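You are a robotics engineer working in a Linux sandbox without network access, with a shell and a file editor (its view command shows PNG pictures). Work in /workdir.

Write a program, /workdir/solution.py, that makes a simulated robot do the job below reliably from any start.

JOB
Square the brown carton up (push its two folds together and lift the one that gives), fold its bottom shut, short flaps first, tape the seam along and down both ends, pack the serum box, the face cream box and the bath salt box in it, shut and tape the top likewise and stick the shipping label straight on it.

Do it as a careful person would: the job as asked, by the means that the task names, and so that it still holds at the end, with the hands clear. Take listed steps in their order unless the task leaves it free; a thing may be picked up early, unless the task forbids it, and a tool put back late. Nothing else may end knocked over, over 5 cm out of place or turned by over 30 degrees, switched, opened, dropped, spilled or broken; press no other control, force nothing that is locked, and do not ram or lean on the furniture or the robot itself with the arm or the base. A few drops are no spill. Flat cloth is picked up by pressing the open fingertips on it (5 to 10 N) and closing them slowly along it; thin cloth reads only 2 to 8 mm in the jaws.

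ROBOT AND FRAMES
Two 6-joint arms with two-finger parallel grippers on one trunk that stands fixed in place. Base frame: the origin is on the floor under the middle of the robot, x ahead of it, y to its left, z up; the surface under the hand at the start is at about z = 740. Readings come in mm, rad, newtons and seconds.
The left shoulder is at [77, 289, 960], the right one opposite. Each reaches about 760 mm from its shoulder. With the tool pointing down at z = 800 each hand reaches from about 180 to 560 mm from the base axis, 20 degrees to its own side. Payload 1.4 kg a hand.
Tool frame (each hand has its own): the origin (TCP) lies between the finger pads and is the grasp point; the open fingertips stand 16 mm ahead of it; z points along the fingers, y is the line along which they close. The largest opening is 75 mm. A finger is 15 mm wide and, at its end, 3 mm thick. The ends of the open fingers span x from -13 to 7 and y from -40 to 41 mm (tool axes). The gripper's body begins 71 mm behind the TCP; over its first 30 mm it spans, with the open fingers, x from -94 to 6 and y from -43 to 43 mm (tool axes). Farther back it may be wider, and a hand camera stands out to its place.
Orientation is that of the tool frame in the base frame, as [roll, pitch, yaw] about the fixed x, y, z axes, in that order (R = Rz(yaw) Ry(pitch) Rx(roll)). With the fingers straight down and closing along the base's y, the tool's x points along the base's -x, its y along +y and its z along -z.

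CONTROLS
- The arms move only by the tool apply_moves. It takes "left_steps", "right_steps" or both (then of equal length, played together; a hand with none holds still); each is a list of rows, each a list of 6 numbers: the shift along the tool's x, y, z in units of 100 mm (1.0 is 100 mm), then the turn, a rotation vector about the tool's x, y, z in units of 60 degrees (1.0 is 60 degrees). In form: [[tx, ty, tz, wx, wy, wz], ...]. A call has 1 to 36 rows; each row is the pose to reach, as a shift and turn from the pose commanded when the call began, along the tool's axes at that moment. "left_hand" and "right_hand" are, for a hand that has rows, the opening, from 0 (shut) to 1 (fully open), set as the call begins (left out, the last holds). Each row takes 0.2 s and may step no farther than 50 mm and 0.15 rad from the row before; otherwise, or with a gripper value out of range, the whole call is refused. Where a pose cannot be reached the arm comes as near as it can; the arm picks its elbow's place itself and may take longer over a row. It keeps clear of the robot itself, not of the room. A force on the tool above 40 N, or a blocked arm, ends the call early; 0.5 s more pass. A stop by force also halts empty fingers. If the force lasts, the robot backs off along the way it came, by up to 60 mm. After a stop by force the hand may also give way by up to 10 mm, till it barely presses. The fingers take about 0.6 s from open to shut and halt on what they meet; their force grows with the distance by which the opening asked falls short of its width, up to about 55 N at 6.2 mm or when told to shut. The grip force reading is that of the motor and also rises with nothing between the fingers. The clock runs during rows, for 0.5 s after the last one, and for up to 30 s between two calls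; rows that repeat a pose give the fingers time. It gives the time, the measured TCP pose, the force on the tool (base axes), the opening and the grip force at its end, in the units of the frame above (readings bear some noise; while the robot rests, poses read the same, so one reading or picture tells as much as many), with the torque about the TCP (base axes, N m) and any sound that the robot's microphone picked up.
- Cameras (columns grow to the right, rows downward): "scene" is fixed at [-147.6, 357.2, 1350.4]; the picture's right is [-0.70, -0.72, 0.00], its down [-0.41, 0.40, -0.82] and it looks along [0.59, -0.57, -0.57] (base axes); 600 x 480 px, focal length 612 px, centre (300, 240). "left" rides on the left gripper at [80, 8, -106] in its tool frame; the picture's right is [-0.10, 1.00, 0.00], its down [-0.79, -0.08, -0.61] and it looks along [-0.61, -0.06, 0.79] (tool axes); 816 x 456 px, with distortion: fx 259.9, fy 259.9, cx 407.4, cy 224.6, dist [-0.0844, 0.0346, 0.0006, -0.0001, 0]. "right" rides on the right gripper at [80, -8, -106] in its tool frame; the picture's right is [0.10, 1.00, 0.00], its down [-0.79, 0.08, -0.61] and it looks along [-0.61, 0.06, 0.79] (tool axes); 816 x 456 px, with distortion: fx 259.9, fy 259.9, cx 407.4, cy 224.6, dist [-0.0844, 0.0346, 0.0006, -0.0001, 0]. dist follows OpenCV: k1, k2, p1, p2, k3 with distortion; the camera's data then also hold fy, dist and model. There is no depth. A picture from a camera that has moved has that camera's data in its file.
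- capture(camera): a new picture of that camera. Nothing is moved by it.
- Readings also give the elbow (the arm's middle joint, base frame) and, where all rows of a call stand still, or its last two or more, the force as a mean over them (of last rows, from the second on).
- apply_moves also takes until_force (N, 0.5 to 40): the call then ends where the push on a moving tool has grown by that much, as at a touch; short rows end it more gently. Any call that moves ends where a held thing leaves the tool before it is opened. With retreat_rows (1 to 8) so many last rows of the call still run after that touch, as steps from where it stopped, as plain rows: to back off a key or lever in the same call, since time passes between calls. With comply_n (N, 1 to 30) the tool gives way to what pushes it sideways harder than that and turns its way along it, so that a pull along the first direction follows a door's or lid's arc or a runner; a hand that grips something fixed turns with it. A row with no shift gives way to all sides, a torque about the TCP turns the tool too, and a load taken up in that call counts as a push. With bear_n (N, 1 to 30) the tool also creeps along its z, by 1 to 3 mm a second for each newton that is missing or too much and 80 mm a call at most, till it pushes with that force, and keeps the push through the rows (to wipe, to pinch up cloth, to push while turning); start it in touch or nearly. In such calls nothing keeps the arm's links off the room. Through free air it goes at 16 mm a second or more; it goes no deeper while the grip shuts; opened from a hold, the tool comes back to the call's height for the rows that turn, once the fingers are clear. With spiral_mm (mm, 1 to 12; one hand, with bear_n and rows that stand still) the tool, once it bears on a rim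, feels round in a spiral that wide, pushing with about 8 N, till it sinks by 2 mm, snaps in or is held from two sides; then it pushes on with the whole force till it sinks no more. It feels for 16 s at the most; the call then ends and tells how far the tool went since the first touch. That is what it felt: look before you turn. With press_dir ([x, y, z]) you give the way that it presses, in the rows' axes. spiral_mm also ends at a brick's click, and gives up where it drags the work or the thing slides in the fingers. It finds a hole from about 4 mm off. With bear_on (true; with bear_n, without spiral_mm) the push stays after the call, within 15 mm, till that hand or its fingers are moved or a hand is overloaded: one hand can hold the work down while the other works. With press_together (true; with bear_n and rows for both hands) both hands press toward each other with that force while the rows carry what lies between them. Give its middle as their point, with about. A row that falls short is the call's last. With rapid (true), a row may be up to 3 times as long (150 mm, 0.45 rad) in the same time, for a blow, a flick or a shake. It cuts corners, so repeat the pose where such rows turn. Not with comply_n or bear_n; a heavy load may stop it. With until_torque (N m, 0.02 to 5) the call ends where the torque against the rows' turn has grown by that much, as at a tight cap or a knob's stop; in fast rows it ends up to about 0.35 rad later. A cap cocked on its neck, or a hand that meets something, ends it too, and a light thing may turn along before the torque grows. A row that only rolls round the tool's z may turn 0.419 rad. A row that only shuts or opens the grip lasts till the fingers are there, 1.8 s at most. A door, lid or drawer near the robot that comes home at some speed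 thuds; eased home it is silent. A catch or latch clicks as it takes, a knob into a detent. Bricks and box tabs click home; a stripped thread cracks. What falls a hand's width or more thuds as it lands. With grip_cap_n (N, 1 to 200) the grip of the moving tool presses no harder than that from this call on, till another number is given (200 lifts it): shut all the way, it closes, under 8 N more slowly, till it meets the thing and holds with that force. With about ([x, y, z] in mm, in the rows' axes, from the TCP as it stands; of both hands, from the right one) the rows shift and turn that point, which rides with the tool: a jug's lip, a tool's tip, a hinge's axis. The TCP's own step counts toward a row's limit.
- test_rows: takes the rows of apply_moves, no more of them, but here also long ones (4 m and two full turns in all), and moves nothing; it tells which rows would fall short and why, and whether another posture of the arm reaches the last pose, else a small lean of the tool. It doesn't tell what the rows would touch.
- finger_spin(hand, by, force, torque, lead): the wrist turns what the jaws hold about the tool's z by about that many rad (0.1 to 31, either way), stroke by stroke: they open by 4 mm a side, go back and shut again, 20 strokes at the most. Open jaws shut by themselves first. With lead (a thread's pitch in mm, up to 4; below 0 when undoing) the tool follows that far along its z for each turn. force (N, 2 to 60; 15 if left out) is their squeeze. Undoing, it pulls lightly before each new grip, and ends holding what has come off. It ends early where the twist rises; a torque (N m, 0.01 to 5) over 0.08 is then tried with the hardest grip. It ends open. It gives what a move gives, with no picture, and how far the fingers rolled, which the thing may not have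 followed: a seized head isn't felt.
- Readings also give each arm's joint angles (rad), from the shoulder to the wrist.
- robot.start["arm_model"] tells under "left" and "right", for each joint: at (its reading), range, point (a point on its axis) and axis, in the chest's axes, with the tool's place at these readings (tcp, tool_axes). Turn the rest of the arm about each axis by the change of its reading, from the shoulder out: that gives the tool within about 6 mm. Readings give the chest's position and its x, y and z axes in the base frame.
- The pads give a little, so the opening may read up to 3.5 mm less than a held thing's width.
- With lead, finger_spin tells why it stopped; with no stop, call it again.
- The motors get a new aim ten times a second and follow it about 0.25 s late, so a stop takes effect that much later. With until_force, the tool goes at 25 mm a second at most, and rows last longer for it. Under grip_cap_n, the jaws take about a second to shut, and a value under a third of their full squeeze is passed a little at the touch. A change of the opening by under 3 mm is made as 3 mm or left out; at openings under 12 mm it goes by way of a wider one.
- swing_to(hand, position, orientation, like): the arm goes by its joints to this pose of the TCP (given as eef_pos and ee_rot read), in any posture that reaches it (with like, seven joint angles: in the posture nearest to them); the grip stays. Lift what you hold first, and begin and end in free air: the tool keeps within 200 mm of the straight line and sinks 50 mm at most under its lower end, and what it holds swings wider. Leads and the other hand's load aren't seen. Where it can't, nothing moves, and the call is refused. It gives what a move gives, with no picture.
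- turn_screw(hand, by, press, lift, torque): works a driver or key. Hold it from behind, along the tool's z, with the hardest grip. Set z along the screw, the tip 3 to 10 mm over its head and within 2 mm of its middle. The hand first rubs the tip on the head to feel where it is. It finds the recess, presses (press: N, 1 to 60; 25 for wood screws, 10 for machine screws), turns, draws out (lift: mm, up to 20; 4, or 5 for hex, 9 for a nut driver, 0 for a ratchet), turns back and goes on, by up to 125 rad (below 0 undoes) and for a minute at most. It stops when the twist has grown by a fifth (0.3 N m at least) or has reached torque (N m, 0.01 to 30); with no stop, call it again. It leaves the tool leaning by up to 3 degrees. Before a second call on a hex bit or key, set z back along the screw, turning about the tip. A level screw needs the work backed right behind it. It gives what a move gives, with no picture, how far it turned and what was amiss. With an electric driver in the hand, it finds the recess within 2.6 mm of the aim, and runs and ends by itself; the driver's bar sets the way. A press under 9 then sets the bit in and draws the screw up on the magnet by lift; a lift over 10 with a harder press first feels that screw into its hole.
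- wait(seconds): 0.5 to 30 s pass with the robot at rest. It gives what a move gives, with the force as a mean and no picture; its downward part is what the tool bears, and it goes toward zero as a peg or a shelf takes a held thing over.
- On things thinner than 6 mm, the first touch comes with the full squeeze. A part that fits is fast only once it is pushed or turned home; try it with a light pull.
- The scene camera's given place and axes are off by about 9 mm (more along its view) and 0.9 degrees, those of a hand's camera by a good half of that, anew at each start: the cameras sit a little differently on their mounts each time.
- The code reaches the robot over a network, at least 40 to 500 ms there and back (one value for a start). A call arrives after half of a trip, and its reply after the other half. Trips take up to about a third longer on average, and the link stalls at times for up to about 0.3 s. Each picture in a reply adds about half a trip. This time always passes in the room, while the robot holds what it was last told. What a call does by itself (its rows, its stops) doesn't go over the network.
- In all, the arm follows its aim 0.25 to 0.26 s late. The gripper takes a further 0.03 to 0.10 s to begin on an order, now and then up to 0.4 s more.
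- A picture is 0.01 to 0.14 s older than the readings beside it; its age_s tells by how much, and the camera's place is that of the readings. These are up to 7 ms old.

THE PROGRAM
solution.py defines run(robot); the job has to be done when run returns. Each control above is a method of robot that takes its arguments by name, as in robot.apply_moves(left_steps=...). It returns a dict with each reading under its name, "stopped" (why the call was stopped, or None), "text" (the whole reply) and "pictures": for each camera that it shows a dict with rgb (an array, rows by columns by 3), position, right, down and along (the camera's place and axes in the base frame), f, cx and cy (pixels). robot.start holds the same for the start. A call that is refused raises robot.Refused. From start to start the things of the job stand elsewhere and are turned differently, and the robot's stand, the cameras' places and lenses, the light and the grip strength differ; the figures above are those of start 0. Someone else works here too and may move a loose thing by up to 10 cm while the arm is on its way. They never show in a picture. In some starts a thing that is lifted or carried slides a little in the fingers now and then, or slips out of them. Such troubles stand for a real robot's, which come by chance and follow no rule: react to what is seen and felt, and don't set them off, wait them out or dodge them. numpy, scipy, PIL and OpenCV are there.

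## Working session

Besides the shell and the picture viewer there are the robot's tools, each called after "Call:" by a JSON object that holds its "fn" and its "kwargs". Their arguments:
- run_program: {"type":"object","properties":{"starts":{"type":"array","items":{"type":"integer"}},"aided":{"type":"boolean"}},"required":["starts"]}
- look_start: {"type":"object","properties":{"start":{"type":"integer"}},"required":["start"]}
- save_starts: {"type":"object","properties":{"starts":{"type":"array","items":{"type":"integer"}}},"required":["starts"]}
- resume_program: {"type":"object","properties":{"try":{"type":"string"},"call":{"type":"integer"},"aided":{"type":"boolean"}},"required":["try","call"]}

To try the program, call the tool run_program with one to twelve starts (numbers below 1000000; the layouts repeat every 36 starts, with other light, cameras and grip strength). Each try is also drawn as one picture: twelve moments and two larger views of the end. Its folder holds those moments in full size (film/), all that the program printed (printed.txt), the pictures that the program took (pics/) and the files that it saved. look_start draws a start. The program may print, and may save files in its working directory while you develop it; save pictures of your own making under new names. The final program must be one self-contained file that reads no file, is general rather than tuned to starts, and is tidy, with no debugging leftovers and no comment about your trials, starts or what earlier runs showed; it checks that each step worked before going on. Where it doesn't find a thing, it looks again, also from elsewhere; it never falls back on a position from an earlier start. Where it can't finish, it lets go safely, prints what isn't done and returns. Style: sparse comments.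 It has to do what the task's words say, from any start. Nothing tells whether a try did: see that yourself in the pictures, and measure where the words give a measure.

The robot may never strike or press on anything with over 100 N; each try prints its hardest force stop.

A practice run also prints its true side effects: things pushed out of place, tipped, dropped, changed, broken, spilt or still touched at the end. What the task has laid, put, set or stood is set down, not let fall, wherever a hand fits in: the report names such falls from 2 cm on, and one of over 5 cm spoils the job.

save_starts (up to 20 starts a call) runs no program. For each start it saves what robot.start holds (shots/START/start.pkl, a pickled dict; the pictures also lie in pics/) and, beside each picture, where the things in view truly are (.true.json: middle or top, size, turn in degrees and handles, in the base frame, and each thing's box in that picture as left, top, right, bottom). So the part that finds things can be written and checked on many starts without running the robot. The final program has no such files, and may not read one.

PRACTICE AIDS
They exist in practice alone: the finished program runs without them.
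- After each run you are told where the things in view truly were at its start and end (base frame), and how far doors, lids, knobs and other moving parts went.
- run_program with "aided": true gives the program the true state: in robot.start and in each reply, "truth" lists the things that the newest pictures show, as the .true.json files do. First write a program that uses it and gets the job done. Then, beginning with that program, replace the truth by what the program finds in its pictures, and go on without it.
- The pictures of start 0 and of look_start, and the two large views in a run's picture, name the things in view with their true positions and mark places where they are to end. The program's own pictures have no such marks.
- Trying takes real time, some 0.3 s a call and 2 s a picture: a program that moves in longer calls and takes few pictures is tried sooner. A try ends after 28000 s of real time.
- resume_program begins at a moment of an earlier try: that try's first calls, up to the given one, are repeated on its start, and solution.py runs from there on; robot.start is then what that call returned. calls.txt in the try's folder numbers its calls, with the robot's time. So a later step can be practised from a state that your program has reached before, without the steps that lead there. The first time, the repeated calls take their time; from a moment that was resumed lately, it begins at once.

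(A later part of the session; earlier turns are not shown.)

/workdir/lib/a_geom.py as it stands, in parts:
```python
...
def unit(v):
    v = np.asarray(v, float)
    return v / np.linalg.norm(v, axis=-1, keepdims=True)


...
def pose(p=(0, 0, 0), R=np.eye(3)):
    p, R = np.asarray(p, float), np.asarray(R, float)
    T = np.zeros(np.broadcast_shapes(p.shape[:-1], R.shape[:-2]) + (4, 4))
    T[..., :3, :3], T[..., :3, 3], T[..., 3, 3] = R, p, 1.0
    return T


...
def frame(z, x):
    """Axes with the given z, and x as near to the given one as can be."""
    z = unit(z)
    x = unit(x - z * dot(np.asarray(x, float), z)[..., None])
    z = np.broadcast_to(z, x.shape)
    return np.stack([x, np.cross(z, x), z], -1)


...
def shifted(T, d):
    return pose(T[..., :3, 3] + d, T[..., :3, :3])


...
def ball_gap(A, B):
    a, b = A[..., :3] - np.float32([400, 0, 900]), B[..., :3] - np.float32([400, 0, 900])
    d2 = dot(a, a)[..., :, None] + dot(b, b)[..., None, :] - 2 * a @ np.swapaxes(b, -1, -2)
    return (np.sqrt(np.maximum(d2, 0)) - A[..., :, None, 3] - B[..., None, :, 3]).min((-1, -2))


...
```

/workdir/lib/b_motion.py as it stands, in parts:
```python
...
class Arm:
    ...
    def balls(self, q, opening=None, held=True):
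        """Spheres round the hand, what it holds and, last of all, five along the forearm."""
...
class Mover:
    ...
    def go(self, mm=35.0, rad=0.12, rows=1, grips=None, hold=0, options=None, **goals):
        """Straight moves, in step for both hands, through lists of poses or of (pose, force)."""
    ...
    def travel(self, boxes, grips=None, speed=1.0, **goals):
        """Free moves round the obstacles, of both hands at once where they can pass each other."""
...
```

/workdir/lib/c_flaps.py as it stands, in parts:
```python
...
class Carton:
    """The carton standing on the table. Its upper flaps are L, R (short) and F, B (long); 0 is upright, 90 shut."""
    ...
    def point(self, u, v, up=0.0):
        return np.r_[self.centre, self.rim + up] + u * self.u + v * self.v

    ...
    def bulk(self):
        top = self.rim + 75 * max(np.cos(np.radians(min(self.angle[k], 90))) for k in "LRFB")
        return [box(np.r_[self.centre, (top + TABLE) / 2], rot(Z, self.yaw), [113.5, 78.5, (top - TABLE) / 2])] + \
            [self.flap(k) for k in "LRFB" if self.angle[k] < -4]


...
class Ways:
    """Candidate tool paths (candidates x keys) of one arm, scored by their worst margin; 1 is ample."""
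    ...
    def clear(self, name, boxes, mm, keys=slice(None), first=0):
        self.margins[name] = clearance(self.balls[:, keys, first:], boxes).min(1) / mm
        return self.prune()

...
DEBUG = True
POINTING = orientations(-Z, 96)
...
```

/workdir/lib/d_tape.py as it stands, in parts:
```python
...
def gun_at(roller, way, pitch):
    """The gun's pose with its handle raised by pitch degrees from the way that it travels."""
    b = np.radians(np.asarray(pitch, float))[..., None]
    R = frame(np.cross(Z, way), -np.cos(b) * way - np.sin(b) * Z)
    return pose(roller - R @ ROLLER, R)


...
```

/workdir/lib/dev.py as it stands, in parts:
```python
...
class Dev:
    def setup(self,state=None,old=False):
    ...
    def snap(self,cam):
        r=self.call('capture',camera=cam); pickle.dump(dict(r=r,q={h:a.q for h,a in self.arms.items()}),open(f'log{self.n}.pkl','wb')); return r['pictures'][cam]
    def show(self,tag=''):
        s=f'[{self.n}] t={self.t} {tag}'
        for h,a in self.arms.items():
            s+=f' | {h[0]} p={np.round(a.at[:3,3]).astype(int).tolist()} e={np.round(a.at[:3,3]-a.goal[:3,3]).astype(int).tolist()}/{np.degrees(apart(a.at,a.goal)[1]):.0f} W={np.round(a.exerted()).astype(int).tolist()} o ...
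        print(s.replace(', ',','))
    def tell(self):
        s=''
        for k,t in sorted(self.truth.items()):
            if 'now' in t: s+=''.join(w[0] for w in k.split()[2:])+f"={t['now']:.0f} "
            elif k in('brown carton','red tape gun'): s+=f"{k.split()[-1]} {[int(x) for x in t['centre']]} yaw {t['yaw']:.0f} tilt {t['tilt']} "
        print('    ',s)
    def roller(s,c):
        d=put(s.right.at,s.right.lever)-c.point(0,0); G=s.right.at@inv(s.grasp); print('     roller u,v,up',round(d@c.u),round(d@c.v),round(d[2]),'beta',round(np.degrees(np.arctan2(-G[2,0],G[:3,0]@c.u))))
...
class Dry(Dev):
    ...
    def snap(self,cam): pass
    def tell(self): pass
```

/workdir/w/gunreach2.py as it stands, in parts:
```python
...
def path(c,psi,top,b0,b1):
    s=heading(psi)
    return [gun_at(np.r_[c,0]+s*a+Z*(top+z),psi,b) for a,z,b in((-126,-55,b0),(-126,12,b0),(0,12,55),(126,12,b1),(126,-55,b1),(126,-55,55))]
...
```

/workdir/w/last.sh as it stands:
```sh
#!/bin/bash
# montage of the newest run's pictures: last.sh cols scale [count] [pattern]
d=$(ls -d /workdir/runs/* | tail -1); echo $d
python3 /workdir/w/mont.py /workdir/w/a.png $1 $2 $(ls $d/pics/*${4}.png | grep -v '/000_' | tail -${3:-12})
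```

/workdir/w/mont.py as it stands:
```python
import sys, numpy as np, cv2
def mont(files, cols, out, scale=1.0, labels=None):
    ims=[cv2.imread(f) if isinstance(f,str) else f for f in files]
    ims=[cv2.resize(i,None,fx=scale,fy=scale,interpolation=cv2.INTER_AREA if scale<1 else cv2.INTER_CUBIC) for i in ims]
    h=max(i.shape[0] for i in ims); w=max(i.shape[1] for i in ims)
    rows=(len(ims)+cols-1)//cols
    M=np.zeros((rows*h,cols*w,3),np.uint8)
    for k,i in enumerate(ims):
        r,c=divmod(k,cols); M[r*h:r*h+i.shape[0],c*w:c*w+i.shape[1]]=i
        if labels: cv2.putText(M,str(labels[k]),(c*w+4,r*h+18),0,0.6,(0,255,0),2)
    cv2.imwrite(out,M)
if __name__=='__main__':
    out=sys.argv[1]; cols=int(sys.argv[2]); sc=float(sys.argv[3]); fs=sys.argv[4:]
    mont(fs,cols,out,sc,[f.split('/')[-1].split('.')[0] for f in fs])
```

```bash
cd /workdir; cat src/skills0.py; cat src/cam0.py; cat w/cal19.py; ls w; ls runs | tail -20
```

```text
from motion0 import *
import itertools
def carton_pose(p,yaw,roll):
    """roll 0: lying, bottom toward -v; 90: bottom up; 180: lying, top toward -v; 270: upright"""
    u=heading(yaw); v=heading(yaw+90)
    return pose(p,rot(u,-roll)@np.column_stack([u,-Z,v]))
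def wall_grip(h,e,a,cam,dy=0,dz=0):
    """in carton frame; e: wrist direction angle from -z(bottom) toward -y"""
    n=-SIDE[h]*X
    w=-np.cos(np.radians(e))*Z-np.sin(np.radians(e))*Y
    R=frame(-np.cos(np.radians(a))*n-np.sin(np.radians(a))*w,w*cam)
    return tipped(n*113.5+dy*Y+dz*Z,R)
def lowest(K,ztop=126,zbot=126):
    P=np.array([[x,y,z] for x in(-113,113) for y in(-78.5,78.5) for z in(-zbot,ztop)])
    return put(K,P)[:,2].min()
def carry_path(a,b,n=8,clear=12,**ext):
    out=[]
    for s in np.linspace(0,1,n+1):
        x,y,yaw,roll=np.array(a)+(np.array(b)-np.array(a))*s
        K=carton_pose([x,y,0],yaw,roll); out.append(shifted(K,Z*(740+clear-lowest(K,**ext))))
    return [shifted(out[0],-clear*Z)]+out+[shifted(out[-1],-clear*Z)]
def best_grip(b,h,path,roll,dy=0,dz=0,emin=10):
    C=[]
    for e,a,cam in itertools.product(range(emin,130,10),(20,30,40,50),(1,-1)):
        if cam==1 and a>30: continue
        G=wall_grip(h,e-roll,a,cam,dy,dz)
        C.append((min(b.joints(h,K@G)[1] for K in path),e,a,cam))
    r,e,a,cam=max(C); print('grip',h,round(r,2),e,a,cam)
    return wall_grip(h,e-roll,a,cam,dy,dz)
def carry(b,path,G,f=7,open_=0.7,approach=True):
    out={h:-SIDE[h]*X for h in HANDS}
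    if approach:
        b.go(joint=True,grips={h:open_ for h in HANDS},**{h:shifted(path[0]@shifted(G[h],30*out[h]),90*Z) for h in HANDS})
        b.go(**{h:[path[0]@shifted(G[h],30*out[h]),path[0]@shifted(G[h],8*out[h])] for h in HANDS}); b.show('near')
    W=lambda K,h,f:(K@G[h],-f*K[:3,:3]@out[h])
    b.go(n=4,hold=2,**{h:[W(path[0],h,1),W(path[0],h,f)] for h in HANDS}); b.show('squeezed')
    b.go(mm=20,rad=0.1,hold=1,**{h:[W(K,h,f) for K in path[1:]] for h in HANDS}); b.show('down')
    b.go(n=3,**{h:[W(path[-1],h,0),path[-1]@shifted(G[h],25*out[h])] for h in HANDS})
    b.go(**{h:shifted(path[-1]@shifted(G[h],40*out[h]),60*Z) for h in HANDS})

def pivot(b,P,u,f=4,a=48,lean=(0.35,0.0),look=False):
    """P: list of (pivot middle, heading of u). Closed tips pinch both short walls."""
    def T(h,i,out=0):
        p,yaw=P[i]; u=heading(yaw); v=heading(yaw+90); n=-SIDE[h]*u
        l=lean[0] if i==0 else lean[1]
        R=frame(-n*np.cos(np.radians(a))-Z*np.sin(np.radians(a))+l*v,-v-0.3*n)
        return pose(p+n*(113.5+out)-R@np.array([6,0,16.]),R)
    F=lambda h,i,f: f*SIDE[h]*heading(P[i][1])
    b.go(joint=True,grips={h:0 for h in HANDS},**{h:shifted(T(h,0,30),90*Z) for h in HANDS})
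    b.go(**{h:[T(h,0,30),T(h,0,8)] for h in HANDS}); b.show('near')
    b.go(n=3,hold=1,**{h:[(T(h,0),F(h,0,1)),(T(h,0),F(h,0,f))] for h in HANDS}); b.show('squeezed')
    b.go(mm=15,hold=1,**{h:(T(h,1),F(h,1,f)) for h in HANDS}); b.show('mid')
    if look: b.look('right'); b.look('left'); b.carton()
    b.go(mm=15,hold=3,**{h:[(T(h,i),F(h,i,f)) for i in range(2,len(P)-1)] for h in HANDS}); b.show('up')
    if look: b.look('right'); b.carton()
    b.go(mm=8,hold=2,**{h:(T(h,-1),F(h,-1,f)) for h in HANDS}); b.show('down')
    b.go(n=3,**{h:[(T(h,-1),F(h,-1,0)),T(h,-1,25),shifted(T(h,-1,50),50*Z)] for h in HANDS})

from plan0 import *
def evalu(b,h,T,opening=0.0,extra=None):
    Tb=inv(b.base[h])@T
    B,room=balls(h,Tb,opening,extra); B=B.copy(); B[...,:3]=put(b.base[h],B[...,:3])
    return B,room-0.04

def pinch_pose(b,h,P,planes=True):
    """one tool orientation (in the frame that yaws with u) for the whole pivot path"""
    n0=SIDE[h]*Y   # outward when yaw=-90
    R0=np.array([frame(-n0*np.cos(a)-w*np.sin(a),w*c) for a in np.radians([8,15,22,30,38,46]) for w in [np.cos(e)*Z-np.sin(e)*X for e in np.radians(np.arange(-30,100,10))] for c in (1,-1)])
    Rs=np.array([rot(Z,yaw+90) for p,yaw in P]); N=Rs@n0
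    R=Rs[None]@R0[:,None]
    tips=hand_balls(0)[:4,:3]
    k=np.argmin(np.einsum('cij,nj,i->cn',R0,tips,n0),1)
    T=poses(np.array([p for p,_ in P])+113.5*N-np.einsum('cpij,cj->cpi',R,tips[k]),R)
    B,room=evalu(b,h,T)
    wall=(np.einsum('cpni,pi->cpn',B[...,:3]-np.array([p for p,_ in P])[:,None],N)-113.5-B[...,3])
    d=np.linalg.norm(B[...,:3]-T[...,None,:3,3],axis=-1)
    slope=(wall/d)[...,4:].min((1,2))
    low=(B[...,2]-B[...,3])[...,4:].min((1,2))-790
    corner=np.abs(R0[:,:,0]@n0)
    sc=np.minimum.reduce([room.min(1)/0.3,slope/0.3,low/15,corner/0.1])
    i=np.argmax(sc); print(h,'score',sc[i].round(2),'room',room.min(1)[i].round(2),'slope',slope[i].round(2),'low',low[i].round(),'z',R0[i][:,2].round(2),'x',R0[i][:,0].round(2))
    return T[i],N

def pivot(b,P,f=4,look=False):
    S={h:pinch_pose(b,h,P) for h in HANDS}
    T=lambda h,i,out=0: shifted(S[h][0][i],out*S[h][1][i])
    F=lambda h,i,f: -f*S[h][1][i]
    b.go(joint=True,grips={h:0 for h in HANDS},**{h:shifted(T(h,0,30),90*Z) for h in HANDS})
    b.go(**{h:[T(h,0,30),T(h,0,8)] for h in HANDS}); b.show('near')
    b.go(n=3,hold=1,**{h:[(T(h,0),F(h,0,1)),(T(h,0),F(h,0,f))] for h in HANDS}); b.show('squeezed')
    b.go(mm=15,hold=1,**{h:(T(h,1),F(h,1,f)) for h in HANDS}); b.show('mid')
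    if look: b.look('right'); b.look('left'); b.carton()
    b.go(mm=15,hold=3,**{h:[(T(h,i),F(h,i,f)) for i in range(2,len(P)-1)] for h in HANDS}); b.show('up')
    if look: b.look('right'); b.carton()
    b.go(mm=8,hold=2,**{h:(T(h,-1),F(h,-1,f)) for h in HANDS}); b.show('down')
    b.go(n=3,**{h:[(T(h,-1),F(h,-1,0)),T(h,-1,25),T(h,-1,50)] for h in HANDS})

def rel(b):
    """tips in the frames of the short walls: (out, along the wall toward the back, toward the top)"""
    t=b.truth; s=''
    for h in HANDS:
        try:
            w=t[f'brown carton {h} wall']; c=np.array(w['centre']); piv=np.array(w['pivot'])
            f=[k for k in (f'brown carton {h} top flap',f'brown carton {h} bottom flap') if k in t][0]
            kz=unit(np.array(t[f]['pivot'])-c)*(1 if 'top' in f else -1); ax=unit(w['axis']); kz=ax*np.sign(ax@kz)
            d=c-piv; d=unit(d-kz*(d@kz)); p=put(b.at(h),[1,0,16])-c
            s+=f' {h}: {np.round([abs(p@np.cross(d,kz)),-SIDE[h]*p@d,p@kz],0)}'
        except Exception as e: s+=f' {h}: ?'
    print('      ',s)

BODY=[(pose([0,0,700]),np.array([135,360,200.])),(pose([60,300,950]),np.array([60,60,60.])),(pose([60,-300,950]),np.array([60,60,60.]))]
def flap_grip(c,yaw,roll,pitch,gam,flip,du,bent=0,lift=0):
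    u=heading(yaw); v=heading(yaw+90); R=rot(u,-roll)
    p=R@(du*u-50.5*v+76.75*Z+rot(u,bent)@(-66*v))
    z0=rot(u,-pitch)@v; n=rot(u,-pitch)@Z
    z=rot(n,gam)@z0; y=n*flip
    K=carton_pose([0,0,0],yaw,roll)
    return pose(np.r_[c,740+lift-lowest(K)]+p,np.column_stack([np.cross(y,z),y,z]))
def tip_up(b,h,c0,y0,c1,y1,bent=0):
    c0,c1=np.array(c0,float),np.array(c1,float)
    C=[(g,f,du) for g in(-30,-15,0,15,30) for f in(1,-1) for du in(-15,0,15) if g*f>=-15]
    keys=((0,22,bent,0),(15,30,0,0),(35,42,0,10),(60,62,0,12),(88,82,0,14),(90,84,0,-2))
    T=np.array([[flap_grip(c0+(c1-c0)*r/90,y0+(y1-y0)*r/90,r,p,*k,be,l) for r,p,be,l in keys] for k in C])
    T=np.concatenate([T[:,:1]@pose([0,0,-55]),T],1)
    B,room=evalu(b,h,T,20)
    cl=np.min([box_gap(B[...,:-3,:],*x).min(-1) for x in BODY],0)
    s=np.minimum(room/0.3,cl/30); i=np.argmax(s.min(1)); print('tip_up',s[i].round(1),C[i])
    return list(T[i])
from base import *
FOCAL, CX, CY = 259.9, 407.4, 224.6
DIST = np.array([-0.0844, 0.0346, 0.0006, -0.0001, 0.0])
K = np.array([[FOCAL, 0, CX], [0, FOCAL, CY], [0, 0, 1.0]])

def mount(hand):
    s = SIDE[hand]
    z = unit([-0.6092, -0.0597 * s, 0.7908]); x = unit([-0.0975 * s, 0.9952, 0.0])
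    x = unit(x - z * (x @ z))
    return pose([79.5, 7.7 * s, -106.0], np.column_stack([x, np.cross(z, x), z]))

def cam_pose(p):
    R = np.column_stack([p['right'], p['down'], p['along']])
    u, _, v = np.linalg.svd(R)
    return pose(p['position'], u @ v)

def distort(n):
    x, y = n[..., 0], n[..., 1]
    r2 = np.minimum(x * x + y * y, 9.0)
    k = 1 + DIST[0] * r2 + DIST[1] * r2 * r2
    return np.stack([(x * k + 2 * DIST[2] * x * y + DIST[3] * (r2 + 2 * x * x)) * FOCAL + CX, (y * k + DIST[2] * (r2 + 2 * y * y) + 2 * DIST[3] * x * y) * FOCAL + CY], -1)

def project(C, P):
    v = (np.asarray(P, float) - C[:3, 3]) @ C[:3, :3]
    z = np.maximum(v[..., 2:], 1e-3)
    return distort(v[..., :2] / z)

def undist(uv):
    uv = np.asarray(uv, float).reshape(-1, 1, 2)
    return cv2.undistortPointsIter(uv, K, DIST, None, None, (3, 30, 1e-7)).reshape(-1, 2)

def rays(C, uv):
    n = undist(uv)
    return np.c_[n, np.ones(len(n))] @ C[:3, :3].T

def on_plane(C, uv, z):
    d = rays(C, uv)
    return C[:3, 3] + d * ((z - C[2, 3]) / d[:, 2:])

def ortho(img, C, z, x0, x1, y0, y1, res=1.0):
    """Top view: up is +x, left is +y."""
    xs, ys = np.arange(x1, x0, -res), np.arange(y1, y0, -res)
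    P = np.stack([*np.meshgrid(xs, ys, indexing='ij'), np.full((len(xs), len(ys)), z)], -1)
    uv = project(C, P).astype(np.float32)
    return cv2.remap(img, uv[..., 0], uv[..., 1], cv2.INTER_CUBIC)
import sys; sys.path.insert(0,'/workdir/src'); sys.path.insert(0,'/workdir/w')
from cam0 import *
import pickle
def vec(x): return pose(x[:3],Rotation.from_rotvec(np.radians(x[3:6])).as_matrix())
_x={h:pickle.load(open(f'/workdir/w/fit_{h}.pkl','rb')) for h in HANDS}
OFF={h:np.radians(_x[h][:6]) for h in HANDS}
MNT={h:mount(h)@vec(_x[h][6:12]) for h in HANDS}
BASE={h:pose([60,300*SIDE[h],890])@vec(_x[h][24:30]*[1,1,1,1,1,0])@inv(pose([60,300*SIDE[h],890])) for h in HANDS}
def toolq(h,q): return BASE[h]@fk(h,q+OFF[h])
def camq(h,q): return toolq(h,q)@MNT[h]
def grid(o,x0,x1,y0,y1,res,step=20):
    for x in range(int(np.ceil(x0/step))*step,x1,step):
        r=int((x1-x)/res); cv2.line(o,(0,r),(8,r),(255,0,0)); cv2.putText(o,str(x),(10,r+4),0,0.4,(255,0,0))
        for y in range(int(np.ceil(y0/step))*step,y1,step): cv2.circle(o,(int((y1-y)/res),r),1,(0,255,0),-1)
    for y in range(int(np.ceil(y0/step))*step,y1,step):
        c=int((y1-y)/res); cv2.line(o,(c,0),(c,8),(255,0,0)); cv2.putText(o,str(y),(c-8,20),0,0.4,(255,0,0))
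    return o
if __name__=='__main__':
    from mont import mont
    V,pairs=pickle.load(open('/workdir/w/sfm.pkl','rb'))
    G=pose([435,-466,0],rot(Z,4)); ims=[]
    for i,z in((22,794),(26,794),(27,794),(26,742)):
        v=V[i];C=inv(G)@camq(v['h'],v['q'])
        o=ortho(v['img'][...,::-1],C,z,-170,170,-80,80,0.35)
        ims.append(grid((255*(o/255.)**0.7).astype(np.uint8),-170,170,-80,80,.35))
    mont(ims,4,'/workdir/w/b.png')
__pycache__
a.png
b.png
ba.pkl
ba.py
c.png
cal19.py
crop.py
dry.py
edgefit0.py
edges0.py
exp_cal.py
fg.py
fit.pkl
fit_left.pkl
fit_right.pkl
fiterr.py
fiterr2.py
fiterr3.py
gunreach.py
gunreach2.py
handv.py
kin0.py
last.sh
lay.py
mask_left.png
mask_right.png
mont.py
mount.py
place1.py
sfm.pkl
sfm.py
sq.py
stiff.py
stiff2.py
stiff3.py
t_kin.py
tab.py
tab2.py
truecams.pkl
041_start19
042_start19
043_start19
044_start19
045_start19
046_start19
047_start19
048_start19
049_start0
049_start1
049_start2
049_start3
050_start19
051_start19
052_start19
053_start19
054_start19
055_start19
056_start19
057_start19
```

View /workdir/start0/pics/000_scene.png

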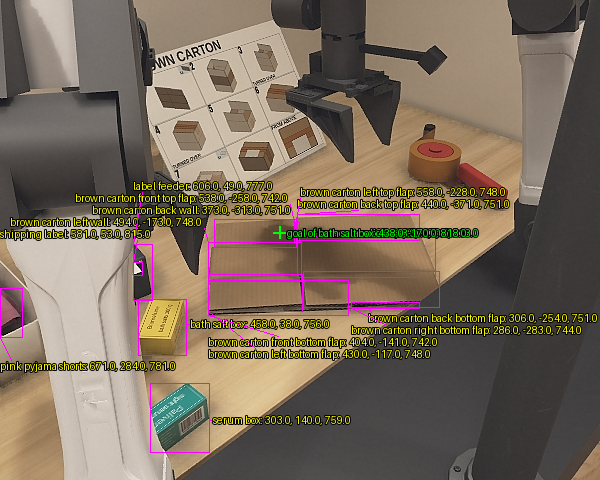

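```bash
cd /workdir; cat runs/057_start19/printed.txt; ls runs/057_start19/pics
```

```text
(array([ 391., -175.]), -42.0)
     roller u,v,up 168 5 -54 beta 83
[166] t=320.8 first | l p=[329,-124,932] e=[-5,2,-3]/1 W=[0,0,-14] o=26.6 | r p=[502,-265,1059] e=[1,-1,3]/1 W=[-4,2,0] o=21.7
     roller u,v,up 126 3 -55 beta 85
   # 167 None ['heard: rip']
[167] t=322.9 first | l p=[329,-123,932] e=[-5,3,-3]/1 W=[0,0,-14] o=26.6 | r p=[502,-266,1116] e=[1,-1,6]/1 W=[-2,3,-1] o=21.7
     roller u,v,up 127 2 1 beta 85
   # 168 None ['heard: rip']
[168] t=324.5 first | l p=[329,-124,932] e=[-5,2,-3]/1 W=[0,0,-14] o=26.6 | r p=[493,-254,1140] e=[-3,6,7]/2 W=[0,0,-1] o=21.7
     roller u,v,up 110 6 25 beta 86
[169] t=325.9 first | l p=[329,-124,932] e=[-5,2,-3]/1 W=[0,0,-14] o=26.2 | r p=[479,-249,1131] e=[-4,-1,1]/1 W=[1,1,-7] o=21.7
     roller u,v,up 94 -4 17 beta 86
   # 170 None ['heard: rip']
[170] t=327.8 first | l p=[329,-124,932] e=[-5,2,-3]/1 W=[0,0,-14] o=26.2 | r p=[449,-220,1129] e=[0,-3,1]/0 W=[0,1,-9] o=21.7
     roller u,v,up 48 -2 16 beta 88
   beside {'reach': 2.5, 'trunk': 8.0, 'gun': 1.0, 'slope': 2.3, 'room': 5.5} [[0.41, -20.59], [-0.62, 67.1], [-0.67, 17.88]]
[173] t=333.6 beside | l p=[421,-110,930] e=[0,2,-4]/0 W=[0,0,-12] o=0.0 | r p=[448,-220,1130] e=[-1,-2,1]/0 W=[0,1,-9] o=21.7
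     carton [338, -232, 866] yaw -42 tilt 90 bbf=90 btf=2 bw=93 fbf=90 lbf=93 ltf=1 lw=87 rbf=91 rw=87 gun [455, -238, 1074] yaw -48 tilt 90 
   # 175 None ['heard: rip, rip, rip, rip']
[175] t=341.3 top | l p=[422,-109,929] e=[1,2,-4]/0 W=[0,0,-12] o=0.0 | r p=[231,-24,1087] e=[1,-4,-1]/1 W=[2,1,-8] o=21.7
     roller u,v,up -96 -4 15 beta 42
[176] t=343.7 corner | l p=[422,-109,929] e=[1,2,-4]/0 W=[0,0,-12] o=0.0 | r p=[212,-14,1052] e=[13,-21,0]/10 W=[0,0,-1] o=21.7
     roller u,v,up -83 -25 17 beta 27
[177] t=345.8 down | l p=[422,-109,929] e=[1,2,-4]/0 W=[0,0,-12] o=0.0 | r p=[216,-21,1016] e=[17,-29,17]/21 W=[5,-2,-12] o=21.7
     roller u,v,up -57 -36 13 beta 17
     carton [338, -232, 866] yaw -42 tilt 90 bbf=90 btf=2 bw=93 fbf=90 lbf=93 ltf=1 lw=87 rbf=91 rw=87 gun [248, -67, 1016] yaw -50 tilt 86 
[179] t=347.9 tilt | l p=[422,-109,929] e=[1,2,-4]/0 W=[0,0,-12] o=0.0 | r p=[246,-48,1056] e=[23,-34,31]/20 W=[5,-1,-15] o=21.7
     roller u,v,up -42 -32 12 beta 30
[180] t=349.3 tilt | l p=[422,-109,930] e=[2,2,-4]/0 W=[0,0,-12] o=0.0 | r p=[272,-64,1087] e=[26,-29,47]/17 W=[1,2,-13] o=22.0
     roller u,v,up -42 -8 12 beta 43
   # 181 None ['heard: snap, rip']
[181] t=350.8 tilt | l p=[422,-109,930] e=[1,2,-4]/0 W=[0,0,-12] o=0.0 | r p=[298,-78,1116] e=[27,-21,65]/16 W=[1,2,-10] o=22.0
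     roller u,v,up -57 27 17 beta 57
[182] t=351.9 tilt | l p=[422,-109,930] e=[1,2,-4]/0 W=[0,0,-12] o=0.0 | r p=[297,-74,1115] e=[26,-17,74]/16 W=[2,2,-11] o=22.0
     roller u,v,up -63 37 16 beta 58
[183] t=353.2 tilt | l p=[422,-109,930] e=[1,2,-4]/0 W=[0,0,-12] o=0.0 | r p=[299,-73,1112] e=[28,-16,87]/18 W=[3,2,-12] o=22.0
     roller u,v,up -65 47 13 beta 59
   # 184 None ['heard: snap']
[184] t=355.1 away | l p=[422,-109,930] e=[1,2,-4]/0 W=[0,0,-12] o=0.0 | r p=[236,-18,1038] e=[2,6,15]/3 W=[0,0,-2] o=21.7
     roller u,v,up -173 15 -72 beta 66
     carton [338, -232, 866] yaw -42 tilt 90 bbf=90 btf=2 bw=93 fbf=90 lbf=93 ltf=1 lw=87 rbf=91 rw=87 gun [259, -47, 988] yaw -40 tilt 91 
232_scene.json
232_scene.png
236_scene.json
236_scene.png
243_left.json
243_left.png
244_scene.json
244_scene.png
```

```bash
cd /workdir; python3 -c "
import pickle,sys
sys.path.insert(0,'lib')
from dev import *
from d_tape import *
d=pickle.load(open('runs/057_start19/state184.pkl','rb'))
for k,t in d['truth'].items(): print(k,{a:b for a,b in t.items() if a!='name'})
print(d.keys())
" | cut -c1-330
cat > solution.py <<'E'
import sys; sys.path.insert(0,'/workdir/lib')
from dev import *
from d_tape import *
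class B(Dev,Taper): pass
def run(robot):
    b=B(robot).setup('057_start19/state175')
    c=Carton((391,-175),-42,916); c.angle.update(R=91,L=93,F=90,B=90)
    P=lambda u,up,beta,al=0,dn=0: (gun_at(c.point(u,0,up),-c.u,beta)@b.grasp,al*c.u-dn*Z)
    for keys in ([(-108,15,42,0,6),(-120,15,42,-1,2.5),(-134,13,42,-1,0)],[(-133,-8,40,0,0)],[(-125.5,-8,40,4.5,0)]*2,[(-125.5,-62,38,4.5,0)]):
        b.go(mm=10,right=[P(*k) for k in keys]); b.show(str(keys[-1])); b.roller(c)
    b.snap('scene')
    for beta,up in ((48,-62),(56,-62),(64,-62),(70,-62),(70,-75)):
        b.go(mm=12,right=[P(-125.5,up,beta,4.5)]); b.show(f'tilt {beta}'); b.roller(c)
    b.snap('scene')
    b.go(mm=12,right=[P(-165,-85,65)]); b.show('away'); b.roller(c);  b.snap('scene'); b.tell()
E
```

```text
brown carton {'centre': [338.0, -232.0, 866.0], 'size': [220.0, 101.0, 4.0], 'yaw': -42.0, 'tilt': 90, 'foot_top_z': [816.0, 917.0]}
serum box {'centre': [257.0, 189.0, 759.0], 'size': [110.0, 38.0, 38.0], 'yaw': 96.0, 'tilt': 0, 'foot_top_z': [740.0, 778.0]}
brown carton inside {'top': [390.0, -175.0, 911.0], 'size': [208.0, 138.0], 'yaw': -42.0}
face cream box {'centre': [382.0, 232.0, 760.0], 'size': [56.0, 56.0, 41.0], 'yaw': -85.0, 'tilt': 0, 'foot_top_z': [740.0, 781.0]}
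bath salt box {'centre': [360.0, 64.0, 756.0], 'size': [85.0, 50.0, 32.0], 'yaw': 33.0, 'tilt': 0, 'foot_top_z': [740.0, 772.0]}
shipping label {'centre': [539.0, 130.0, 815.0], 'size': [76.0, 114.0, 0.0], 'yaw': -88.0, 'tilt': 0, 'foot_top_z': [814.0, 816.0]}
brown carton back bottom flap {'centre': [421.0, -151.0, 917.0], 'handles': [[427.0, -197.0, 917.0]], 'moves': 'turns', 'axis': [0.74, -0.67, 0.0], 'pivot': [446.0, -123.0, 917.0], 'now': 90.3, 'shut_open': [90.0, 0.0]}
brown carton back wall {'centre': [446.0, -123.0, 866.0], 'moves': 'turns', 'axis': [0.0, 0.0, 1.0], 'pivot': [526.0, -199.0, 866.0], 'now': 92.6, 'shut_open': [90.0, 0.0]}
red tape gun {'centre': [259.0, -47.0, 989.0], 'size': [307.0, 125.0, 58.0], 'yaw': -39.0, 'tilt': 91, 'foot_top_z': [823.0, 1155.0], 'handles': [[218.0, -12.0, 1067.0]]}
brown carton left bottom flap {'centre': [337.0, -129.0, 911.0], 'handles': [[375.0, -133.0, 909.0]], 'moves': 'turns', 'axis': [0.71, 0.71, 0.0], 'pivot': [310.0, -102.0, 913.0], 'now': 93.4, 'shut_open': [90.0, 0.0]}
brown carton front bottom flap {'centre': [364.0, -204.0, 917.0], 'handles': [[357.0, -158.0, 917.0]], 'moves': 'turns', 'axis': [-0.74, 0.67, 0.0], 'pivot': [338.0, -232.0, 917.0], 'now': 90.4, 'shut_open': [90.0, 0.0]}
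brown carton right bottom flap {'centre': [448.0, -226.0, 913.0], 'handles': [[410.0, -222.0, 912.0]], 'moves': 'turns', 'axis': [-0.71, -0.71, 0.0], 'pivot': [475.0, -253.0, 913.0], 'now': 90.9, 'shut_open': [90.0, 0.0]}
brown carton left wall {'centre': [310.0, -102.0, 866.0], 'moves': 'turns', 'axis': [0.0, 0.0, 1.0], 'pivot': [364.0, -50.0, 866.0], 'now': 87.4, 'shut_open': [90.0, 0.0]}
brown carton back top flap {'centre': [445.0, -124.0, 778.0], 'handles': [[444.0, -125.0, 748.0]], 'moves': 'turns', 'axis': [-0.74, 0.67, 0.0], 'pivot': [446.0, -123.0, 816.0], 'now': 2.4, 'shut_open': [90.0, 0.0]}
brown carton right wall {'centre': [475.0, -253.0, 866.0], 'moves': 'turns', 'axis': [0.0, 0.0, 1.0], 'pivot': [420.0, -305.0, 866.0], 'now': 87.4, 'shut_open': [90.0, 0.0]}
brown carton left top flap {'centre': [310.0, -102.0, 782.0], 'handles': [[311.0, -103.0, 752.0]], 'moves': 'turns', 'axis': [-0.71, -0.71, 0.0], 'pivot': [310.0, -102.0, 820.0], 'now': 1.2, 'shut_open': [90.0, 0.0]}
dict_keys(['arms', 'left', 'right', 'rng', 'n', 'truth', 't', 'things', 'force', 'extra', 'grasp'])
```

Call:
{"fn": "resume_program", "kwargs": {"try": "057_start19", "call": 175, "aided": true}}

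```text
start 19: the program ran to its end; ended at 359 s after 13 calls; force stops 0; side effects: carton back bottom is still touched; tape gun is still touched; picture: runs/058_start19/film.png
truly, at the start (base frame, mm): brown carton middle [385.0, -148.0, 742.0], turned -75.0 degrees; serum box middle [257.0, 189.0, 759.0], turned 96.0 degrees; brown carton inside top [342.0, -159.0, 818.0], turned -75.0 degrees; face cream box middle [382.0, 232.0, 760.0], turned -85.0 degrees; bath salt box middle [360.0, 64.0, 756.0], turned 33.0 degrees; shipping label middle [539.0, 130.0, 815.0], turned -88.0 degrees; brown carton left bottom flap middle [294.0, -136.0, 748.0], turned to 0.0 degrees (shut 90.0, open 0.0); brown carton front bottom flap middle [299.0, -171.0, 742.0], turned to 0.0 degrees (shut 90.0, open 0.0); brown carton left wall middle [375.0, -114.0, 748.0], turned to 2.0 degrees (shut 90.0, open 0.0); brown carton left top flap middle [457.0, -91.0, 748.0], turned to 0.0 degrees (shut 90.0, open 0.0); brown carton back bottom flap middle [339.0, -316.0, 751.0], turned to 0.0 degrees (shut 90.0, open 0.0); brown carton front top flap middle [470.0, -124.0, 742.0], turned to 0.0 degrees (shut 90.0, open 0.0); brown carton back wall middle [424.0, -292.0, 751.0], turned to 178.0 degrees (shut 90.0, open 0.0); brown carton right bottom flap middle [352.0, -348.0, 744.0], turned to -0.0 degrees (shut 90.0, open 0.0); brown carton back top flap middle [510.0, -269.0, 751.0], turned to 0.0 degrees (shut 90.0, open 0.0); red tape gun middle [435.0, -466.0, 769.0], turned 4.0 degrees
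truly, at the end (base frame, mm): brown carton middle [343.0, -239.0, 866.0], turned -40.0 degrees; serum box middle [257.0, 189.0, 759.0], turned 96.0 degrees; brown carton inside top [392.0, -180.0, 911.0], turned -40.0 degrees; face cream box middle [382.0, 232.0, 760.0], turned -85.0 degrees; bath salt box middle [360.0, 64.0, 756.0], turned 33.0 degrees; shipping label middle [539.0, 130.0, 815.0], turned -88.0 degrees; brown carton back bottom flap middle [422.0, -154.0, 917.0], turned to 90.3 degrees (shut 90.0, open 0.0); brown carton back wall middle [447.0, -125.0, 866.0], turned to 92.5 degrees (shut 90.0, open 0.0); red tape gun middle [257.0, -49.0, 980.0], turned -41.0 degrees; brown carton left bottom flap middle [337.0, -136.0, 911.0], turned to 93.4 degrees (shut 90.0, open 0.0); brown carton front bottom flap middle [368.0, -209.0, 917.0], turned to 90.4 degrees (shut 90.0, open 0.0); brown carton right bottom flap middle [452.0, -228.0, 913.0], turned to 90.9 degrees (shut 90.0, open 0.0); brown carton left wall middle [309.0, -110.0, 866.0], turned to 87.5 degrees (shut 90.0, open 0.0); brown carton back top flap middle [447.0, -124.0, 778.0], turned to -0.8 degrees (shut 90.0, open 0.0); brown carton right wall middle [481.0, -253.0, 866.0], turned to 87.5 degrees (shut 90.0, open 0.0); brown carton left top flap middle [310.0, -110.0, 782.0], turned to 1.2 degrees (shut 90.0, open 0.0)
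truly, parts that move: brown carton left bottom flap turns from 90 (shut) to 0 (open) degrees: 0 at the start, 0 to 93.4 on the way, 93.4 at the end; brown carton front bottom flap turns from 90 (shut) to 0 (open) degrees: 0 at the start, 0 to 90.4 on the way, 90.4 at the end; brown carton left wall turns from 90 (shut) to 0 (open) degrees: 2 at the start, 2 to 87.5 on the way, 87.5 at the end; brown carton left top flap turns from 90 (shut) to 0 (open) degrees: 0 at the start, 0 to 1.2 on the way, 1.2 at the end; brown carton back bottom flap turns from 90 (shut) to 0 (open) degrees: 0 at the start, 0 to 90.3 on the way, 90.3 at the end; brown carton front top flap turns from 90 (shut) to 0 (open) degrees: 0 at the start, -0.4 to 0 on the way, -0.3 at the end; brown carton back wall turns from 90 (shut) to 0 (open) degrees: 178 at the start, 92.5 to 178 on the way, 92.5 at the end; brown carton right bottom flap turns from 90 (shut) to 0 (open) degrees: -0 at the start, -0 to 90.9 on the way, 90.9 at the end
[176] t=343.3 (-134,13,42,-1,0) | l p=[422,-109,929] e=[1,2,-4]/0 W=[0,0,-12] o=0.0 | r p=[200,8,1088] e=[-4,6,2]/2 W=[1,0,-1] o=21.7
     roller u,v,up -146 6 11 beta 44
[177] t=344.8 (-133,-8,40,0,0) | l p=[422,-109,929] e=[1,2,-4]/0 W=[0,0,-12] o=0.0 | r p=[200,6,1061] e=[-1,0,1]/0 W=[1,0,0] o=21.7
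     roller u,v,up -135 0 -8 beta 40
   # 178 None ['heard: rip']
[178] t=346.2 (-125.5,-8,40,4.5,0) | l p=[424,-110,929] e=[3,2,-4]/1 W=[0,1,-12] o=0.0 | r p=[210,-5,1064] e=[4,-5,4]/2 W=[5,-2,-1] o=21.7
     roller u,v,up -116 -5 -1 beta 39
[179] t=348.2 (-125.5,-62,38,4.5,0) | l p=[424,-109,929] e=[3,2,-4]/0 W=[0,1,-12] o=0.0 | r p=[205,-1,1002] e=[2,-5,0]/2 W=[3,-2,0] o=21.7
     roller u,v,up -116 -6 -57 beta 36
[181] t=350.2 tilt 48 | l p=[424,-109,929] e=[3,2,-4]/0 W=[0,1,-12] o=0.0 | r p=[227,-19,1025] e=[4,-4,3]/2 W=[2,-3,-1] o=21.7
     roller u,v,up -115 -2 -56 beta 46
   # 182 None ['heard: snap']
[182] t=351.7 tilt 56 | l p=[424,-110,929] e=[3,2,-4]/1 W=[0,1,-12] o=0.0 | r p=[243,-33,1044] e=[2,-2,9]/2 W=[6,-1,-4] o=21.7
     roller u,v,up -118 1 -51 beta 54
[183] t=353.2 tilt 64 | l p=[424,-110,929] e=[3,2,-4]/1 W=[0,1,-12] o=0.0 | r p=[263,-48,1065] e=[2,0,20]/4 W=[5,-2,-5] o=21.7
     roller u,v,up -121 14 -42 beta 63
[184] t=354.4 tilt 70 | l p=[424,-110,929] e=[3,2,-4]/1 W=[0,1,-12] o=0.0 | r p=[281,-59,1077] e=[5,2,27]/5 W=[4,-2,-4] o=21.7
     roller u,v,up -122 23 -35 beta 69
[185] t=355.7 tilt 70 | l p=[424,-110,929] e=[3,2,-4]/1 W=[0,1,-12] o=0.0 | r p=[281,-58,1075] e=[5,4,38]/7 W=[6,-1,-7] o=21.7
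     roller u,v,up -124 31 -37 beta 70
[187] t=358.1 away | l p=[422,-111,930] e=[2,0,-4]/1 W=[0,1,-11] o=0.0 | r p=[235,-20,1029] e=[1,4,6]/1 W=[-1,-1,0] o=21.7
     roller u,v,up -168 7 -80 beta 65
     carton [343, -239, 866] yaw -40 tilt 90 bbf=90 btf=-1 bw=92 fbf=90 lbf=93 ltf=1 lw=88 rbf=91 rw=88 gun [257, -49, 980] yaw -41 tilt 91
```

```bash
cd /workdir; bash w/last.sh 3 1.0 3; ls runs/058_start19/film
```

```text
/workdir/runs/058_start19
00_312s.png
01_330s.png
02_330s.png
03_348s.png
04_348s.png
05_349s.png
06_349s.png
07_356s.png
08_356s.png
09_358s.png
10_358s.png
11_359s.png
```

View /workdir/w/a.png

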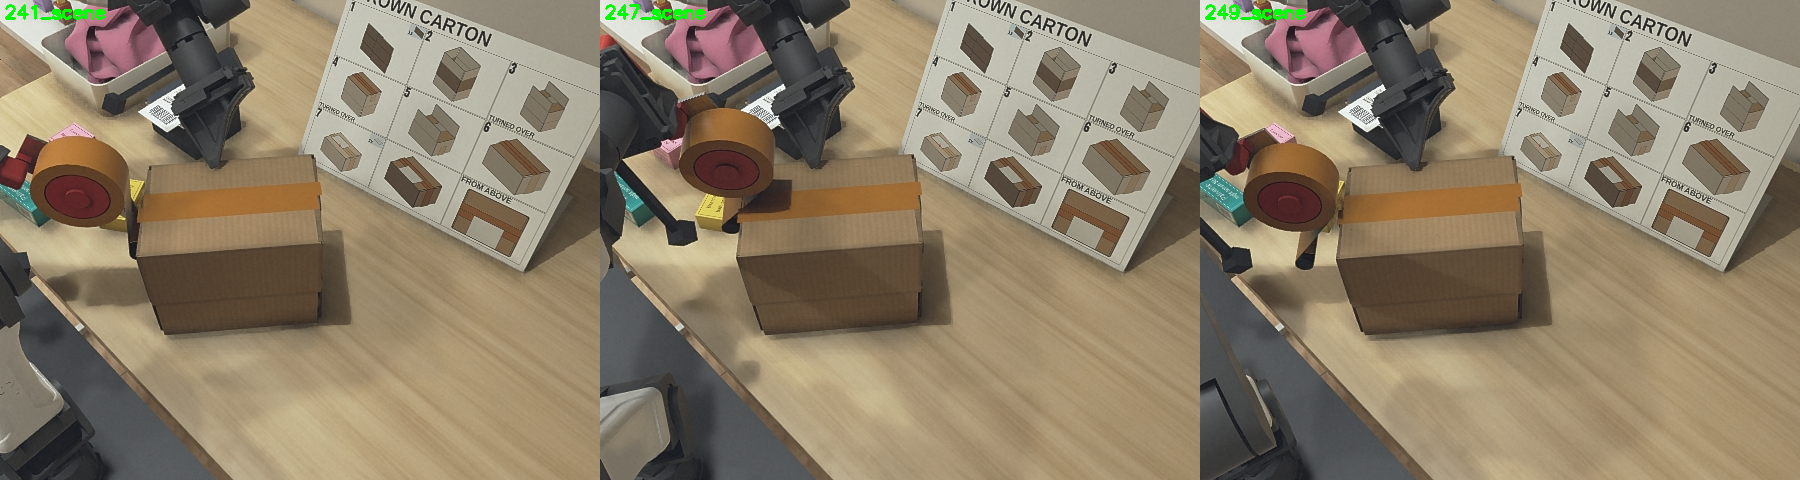

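View /workdir/runs/058_start19/film.png

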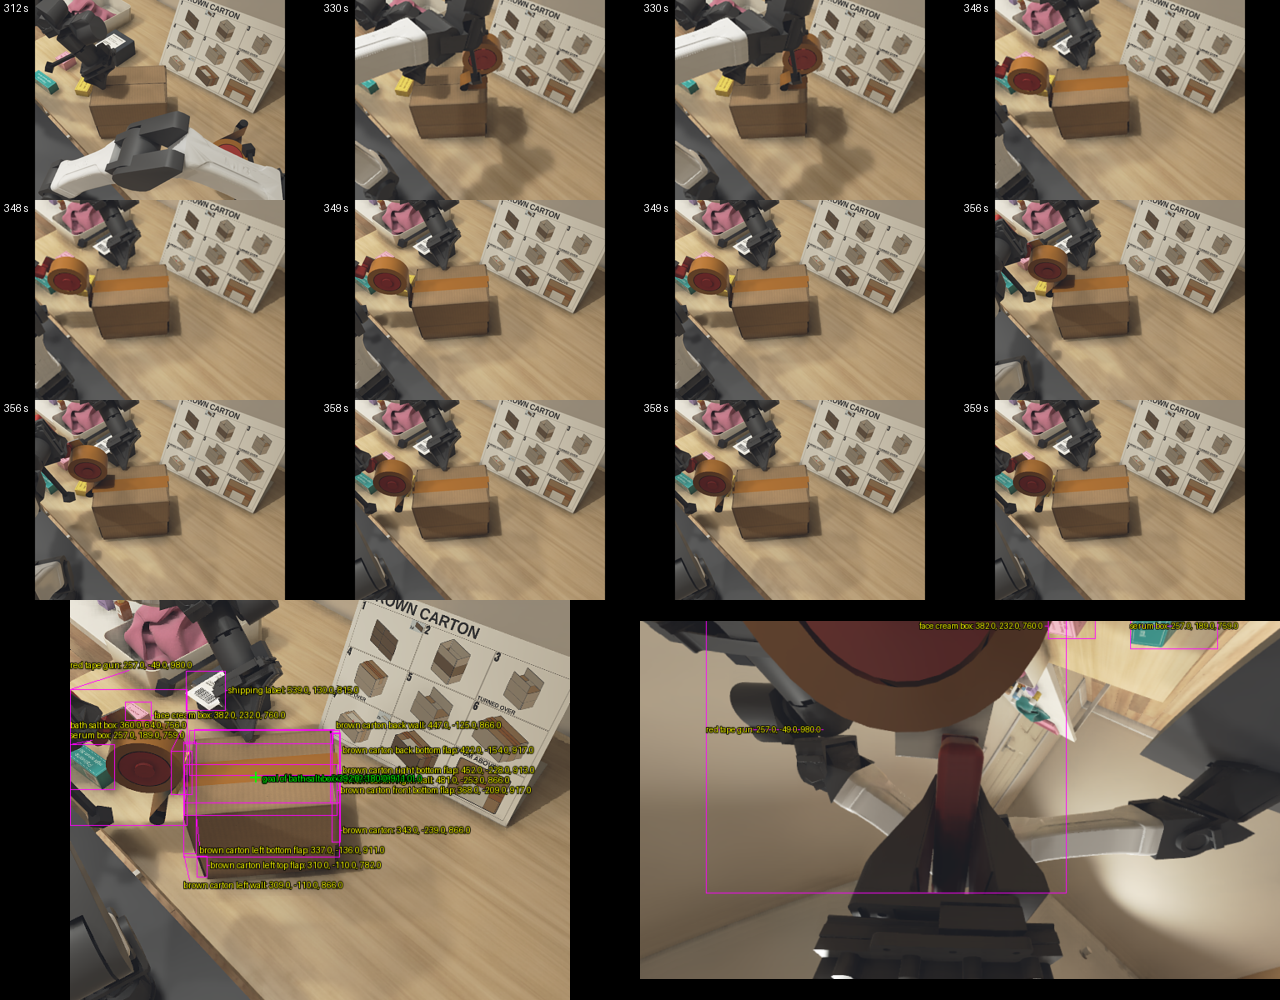

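```bash
cd /workdir
cat > lib/e_look.py <<'E'
from d_tape import *

GAZE = unit([-0.3, 0.0, 0.95])


class Looker(Taper):
    def viewpoint(self, hand, target, side, boxes, spread=25, far=(200, 260, 330)):
        arm = self.arms[hand]
        R = POINTING[dot(POINTING @ GAZE, -unit(side)) > np.cos(np.radians(spread))]
        T = np.concatenate([pose(target - R @ (d * GAZE + [80, 0, -106]), R) for d in far])
        w = Ways(arm, T[:, None], arm.width)
        w.bonus += 2 * dot(w.T[:, 0, :3, :3] @ GAZE, -unit(side))
        other = self.arms[OTHER[hand]]
        w.margins["other"] = ball_gap(w.balls[:, 0], other.balls(other.aim)) / 50
        w.clear("room", boxes, 30)
        if DEBUG: print('   view', {k: round(float(m[0]), 1) for k, m in w.margins.items()})
        return w.T[0, 0]
E
cat > solution.py <<'E'
import sys; sys.path.insert(0,'/workdir/lib')
from dev import *
from e_look import *
class B(Dev,Looker): pass
def run(robot):
    b=B(robot).setup('058_start19/state187')
    c=Carton((392,-180),-40,916); c.angle.update(R=91,L=93,F=90,B=90)
    room=b.room()+c.bulk()
    b.go(left=[b.left.goal,shifted(b.left.goal,40*Z)])
    b.travel(room,left=pose([330,250,960],frame(-Z,-X)))
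    b.travel(room,right=gun_at(np.array([450,-470,830]),-c.u,60)@b.grasp)
    b.travel(room,left=b.viewpoint('left',c.point(-113,0,-30),-c.u+0.5*Z+0.4*c.v,room)); b.snap('left')
    b.travel(room,left=b.viewpoint('left',c.point(-113,0,-30),-0.4*c.u+0.3*Z+c.v,room)); b.snap('left')
    b.tell()
E
```

```text
(no output)
```

Call:
{"fn": "resume_program", "kwargs": {"try": "058_start19", "call": 187, "aided": true}}

```text
start 19: the program ran to its end; ended at 374 s after 7 calls; force stops 0; side effects: tape gun is still touched; picture: runs/059_start19/film.png
truly, at the start (base frame, mm): brown carton middle [385.0, -148.0, 742.0], turned -75.0 degrees; serum box middle [257.0, 189.0, 759.0], turned 96.0 degrees; brown carton inside top [342.0, -159.0, 818.0], turned -75.0 degrees; face cream box middle [382.0, 232.0, 760.0], turned -85.0 degrees; bath salt box middle [360.0, 64.0, 756.0], turned 33.0 degrees; shipping label middle [539.0, 130.0, 815.0], turned -88.0 degrees; brown carton left bottom flap middle [294.0, -136.0, 748.0], turned to 0.0 degrees (shut 90.0, open 0.0); brown carton front bottom flap middle [299.0, -171.0, 742.0], turned to 0.0 degrees (shut 90.0, open 0.0); brown carton left wall middle [375.0, -114.0, 748.0], turned to 2.0 degrees (shut 90.0, open 0.0); brown carton left top flap middle [457.0, -91.0, 748.0], turned to 0.0 degrees (shut 90.0, open 0.0); brown carton back bottom flap middle [339.0, -316.0, 751.0], turned to 0.0 degrees (shut 90.0, open 0.0); brown carton front top flap middle [470.0, -124.0, 742.0], turned to 0.0 degrees (shut 90.0, open 0.0); brown carton back wall middle [424.0, -292.0, 751.0], turned to 178.0 degrees (shut 90.0, open 0.0); brown carton right bottom flap middle [352.0, -348.0, 744.0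], turned to -0.0 degrees (shut 90.0, open 0.0); brown carton back top flap middle [510.0, -269.0, 751.0], turned to 0.0 degrees (shut 90.0, open 0.0); red tape gun middle [435.0, -466.0, 769.0], turned 4.0 degrees
truly, at the end (base frame, mm): brown carton middle [343.0, -238.0, 866.0], turned -40.0 degrees; brown carton inside top [393.0, -180.0, 911.0], turned -40.0 degrees; face cream box middle [382.0, 232.0, 760.0], turned -85.0 degrees; bath salt box middle [360.0, 64.0, 756.0], turned 33.0 degrees; shipping label middle [539.0, 130.0, 815.0], turned -88.0 degrees; red tape gun middle [427.0, -454.0, 981.0], turned -41.0 degrees; brown carton left bottom flap middle [337.0, -135.0, 911.0], turned to 93.4 degrees (shut 90.0, open 0.0); brown carton left wall middle [309.0, -110.0, 866.0], turned to 87.5 degrees (shut 90.0, open 0.0); brown carton back bottom flap middle [422.0, -154.0, 917.0], turned to 90.3 degrees (shut 90.0, open 0.0); brown carton back wall middle [447.0, -125.0, 866.0], turned to 92.5 degrees (shut 90.0, open 0.0); brown carton left top flap middle [310.0, -110.0, 782.0], turned to 1.2 degrees (shut 90.0, open 0.0); brown carton front bottom flap middle [368.0, -209.0, 917.0], turned to 90.4 degrees (shut 90.0, open 0.0); brown carton right bottom flap middle [453.0, -228.0, 913.0], turned to 90.8 degrees (shut 90.0, open 0.0); brown carton right wall middle [481.0, -253.0, 866.0], turned to 87.5 degrees (shut 90.0, open 0.0); brown carton back top flap middle [447.0, -124.0, 778.0], turned to -0.7 degrees (shut 90.0, open 0.0); brown carton right top flap middle [481.0, -253.0, 782.0], turned to -0.0 degrees (shut 90.0, open 0.0)
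truly, parts that move: brown carton left bottom flap turns from 90 (shut) to 0 (open) degrees: 0 at the start, 0 to 93.4 on the way, 93.4 at the end; brown carton front bottom flap turns from 90 (shut) to 0 (open) degrees: 0 at the start, 0 to 90.4 on the way, 90.4 at the end; brown carton left wall turns from 90 (shut) to 0 (open) degrees: 2 at the start, 2 to 87.5 on the way, 87.5 at the end; brown carton left top flap turns from 90 (shut) to 0 (open) degrees: 0 at the start, 0 to 1.2 on the way, 1.2 at the end; brown carton back bottom flap turns from 90 (shut) to 0 (open) degrees: 0 at the start, 0 to 90.3 on the way, 90.3 at the end; brown carton front top flap turns from 90 (shut) to 0 (open) degrees: 0 at the start, 0 to 2.7 on the way, 2 at the end; brown carton back wall turns from 90 (shut) to 0 (open) degrees: 178 at the start, 92.5 to 178 on the way, 92.5 at the end; brown carton right bottom flap turns from 90 (shut) to 0 (open) degrees: -0 at the start, -0 to 90.9 on the way, 90.8 at the end
   view {'reach': 3.4, 'trunk': 2.3, 'other': 6.7, 'room': 5.4}
   view {'reach': 2.0, 'trunk': 8.0, 'other': 7.4, 'room': 1.8}
     carton [343, -238, 866] yaw -40 tilt 90 bbf=90 btf=-1 bw=92 fbf=90 ftf=2 lbf=93 ltf=1 lw=88 rbf=91 rtf=-0 rw=88 gun [427, -454, 981] yaw -41 tilt 90
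```

```bash
cd /workdir; bash w/last.sh 2 1.0 2
```

```text
/workdir/runs/059_start19
```

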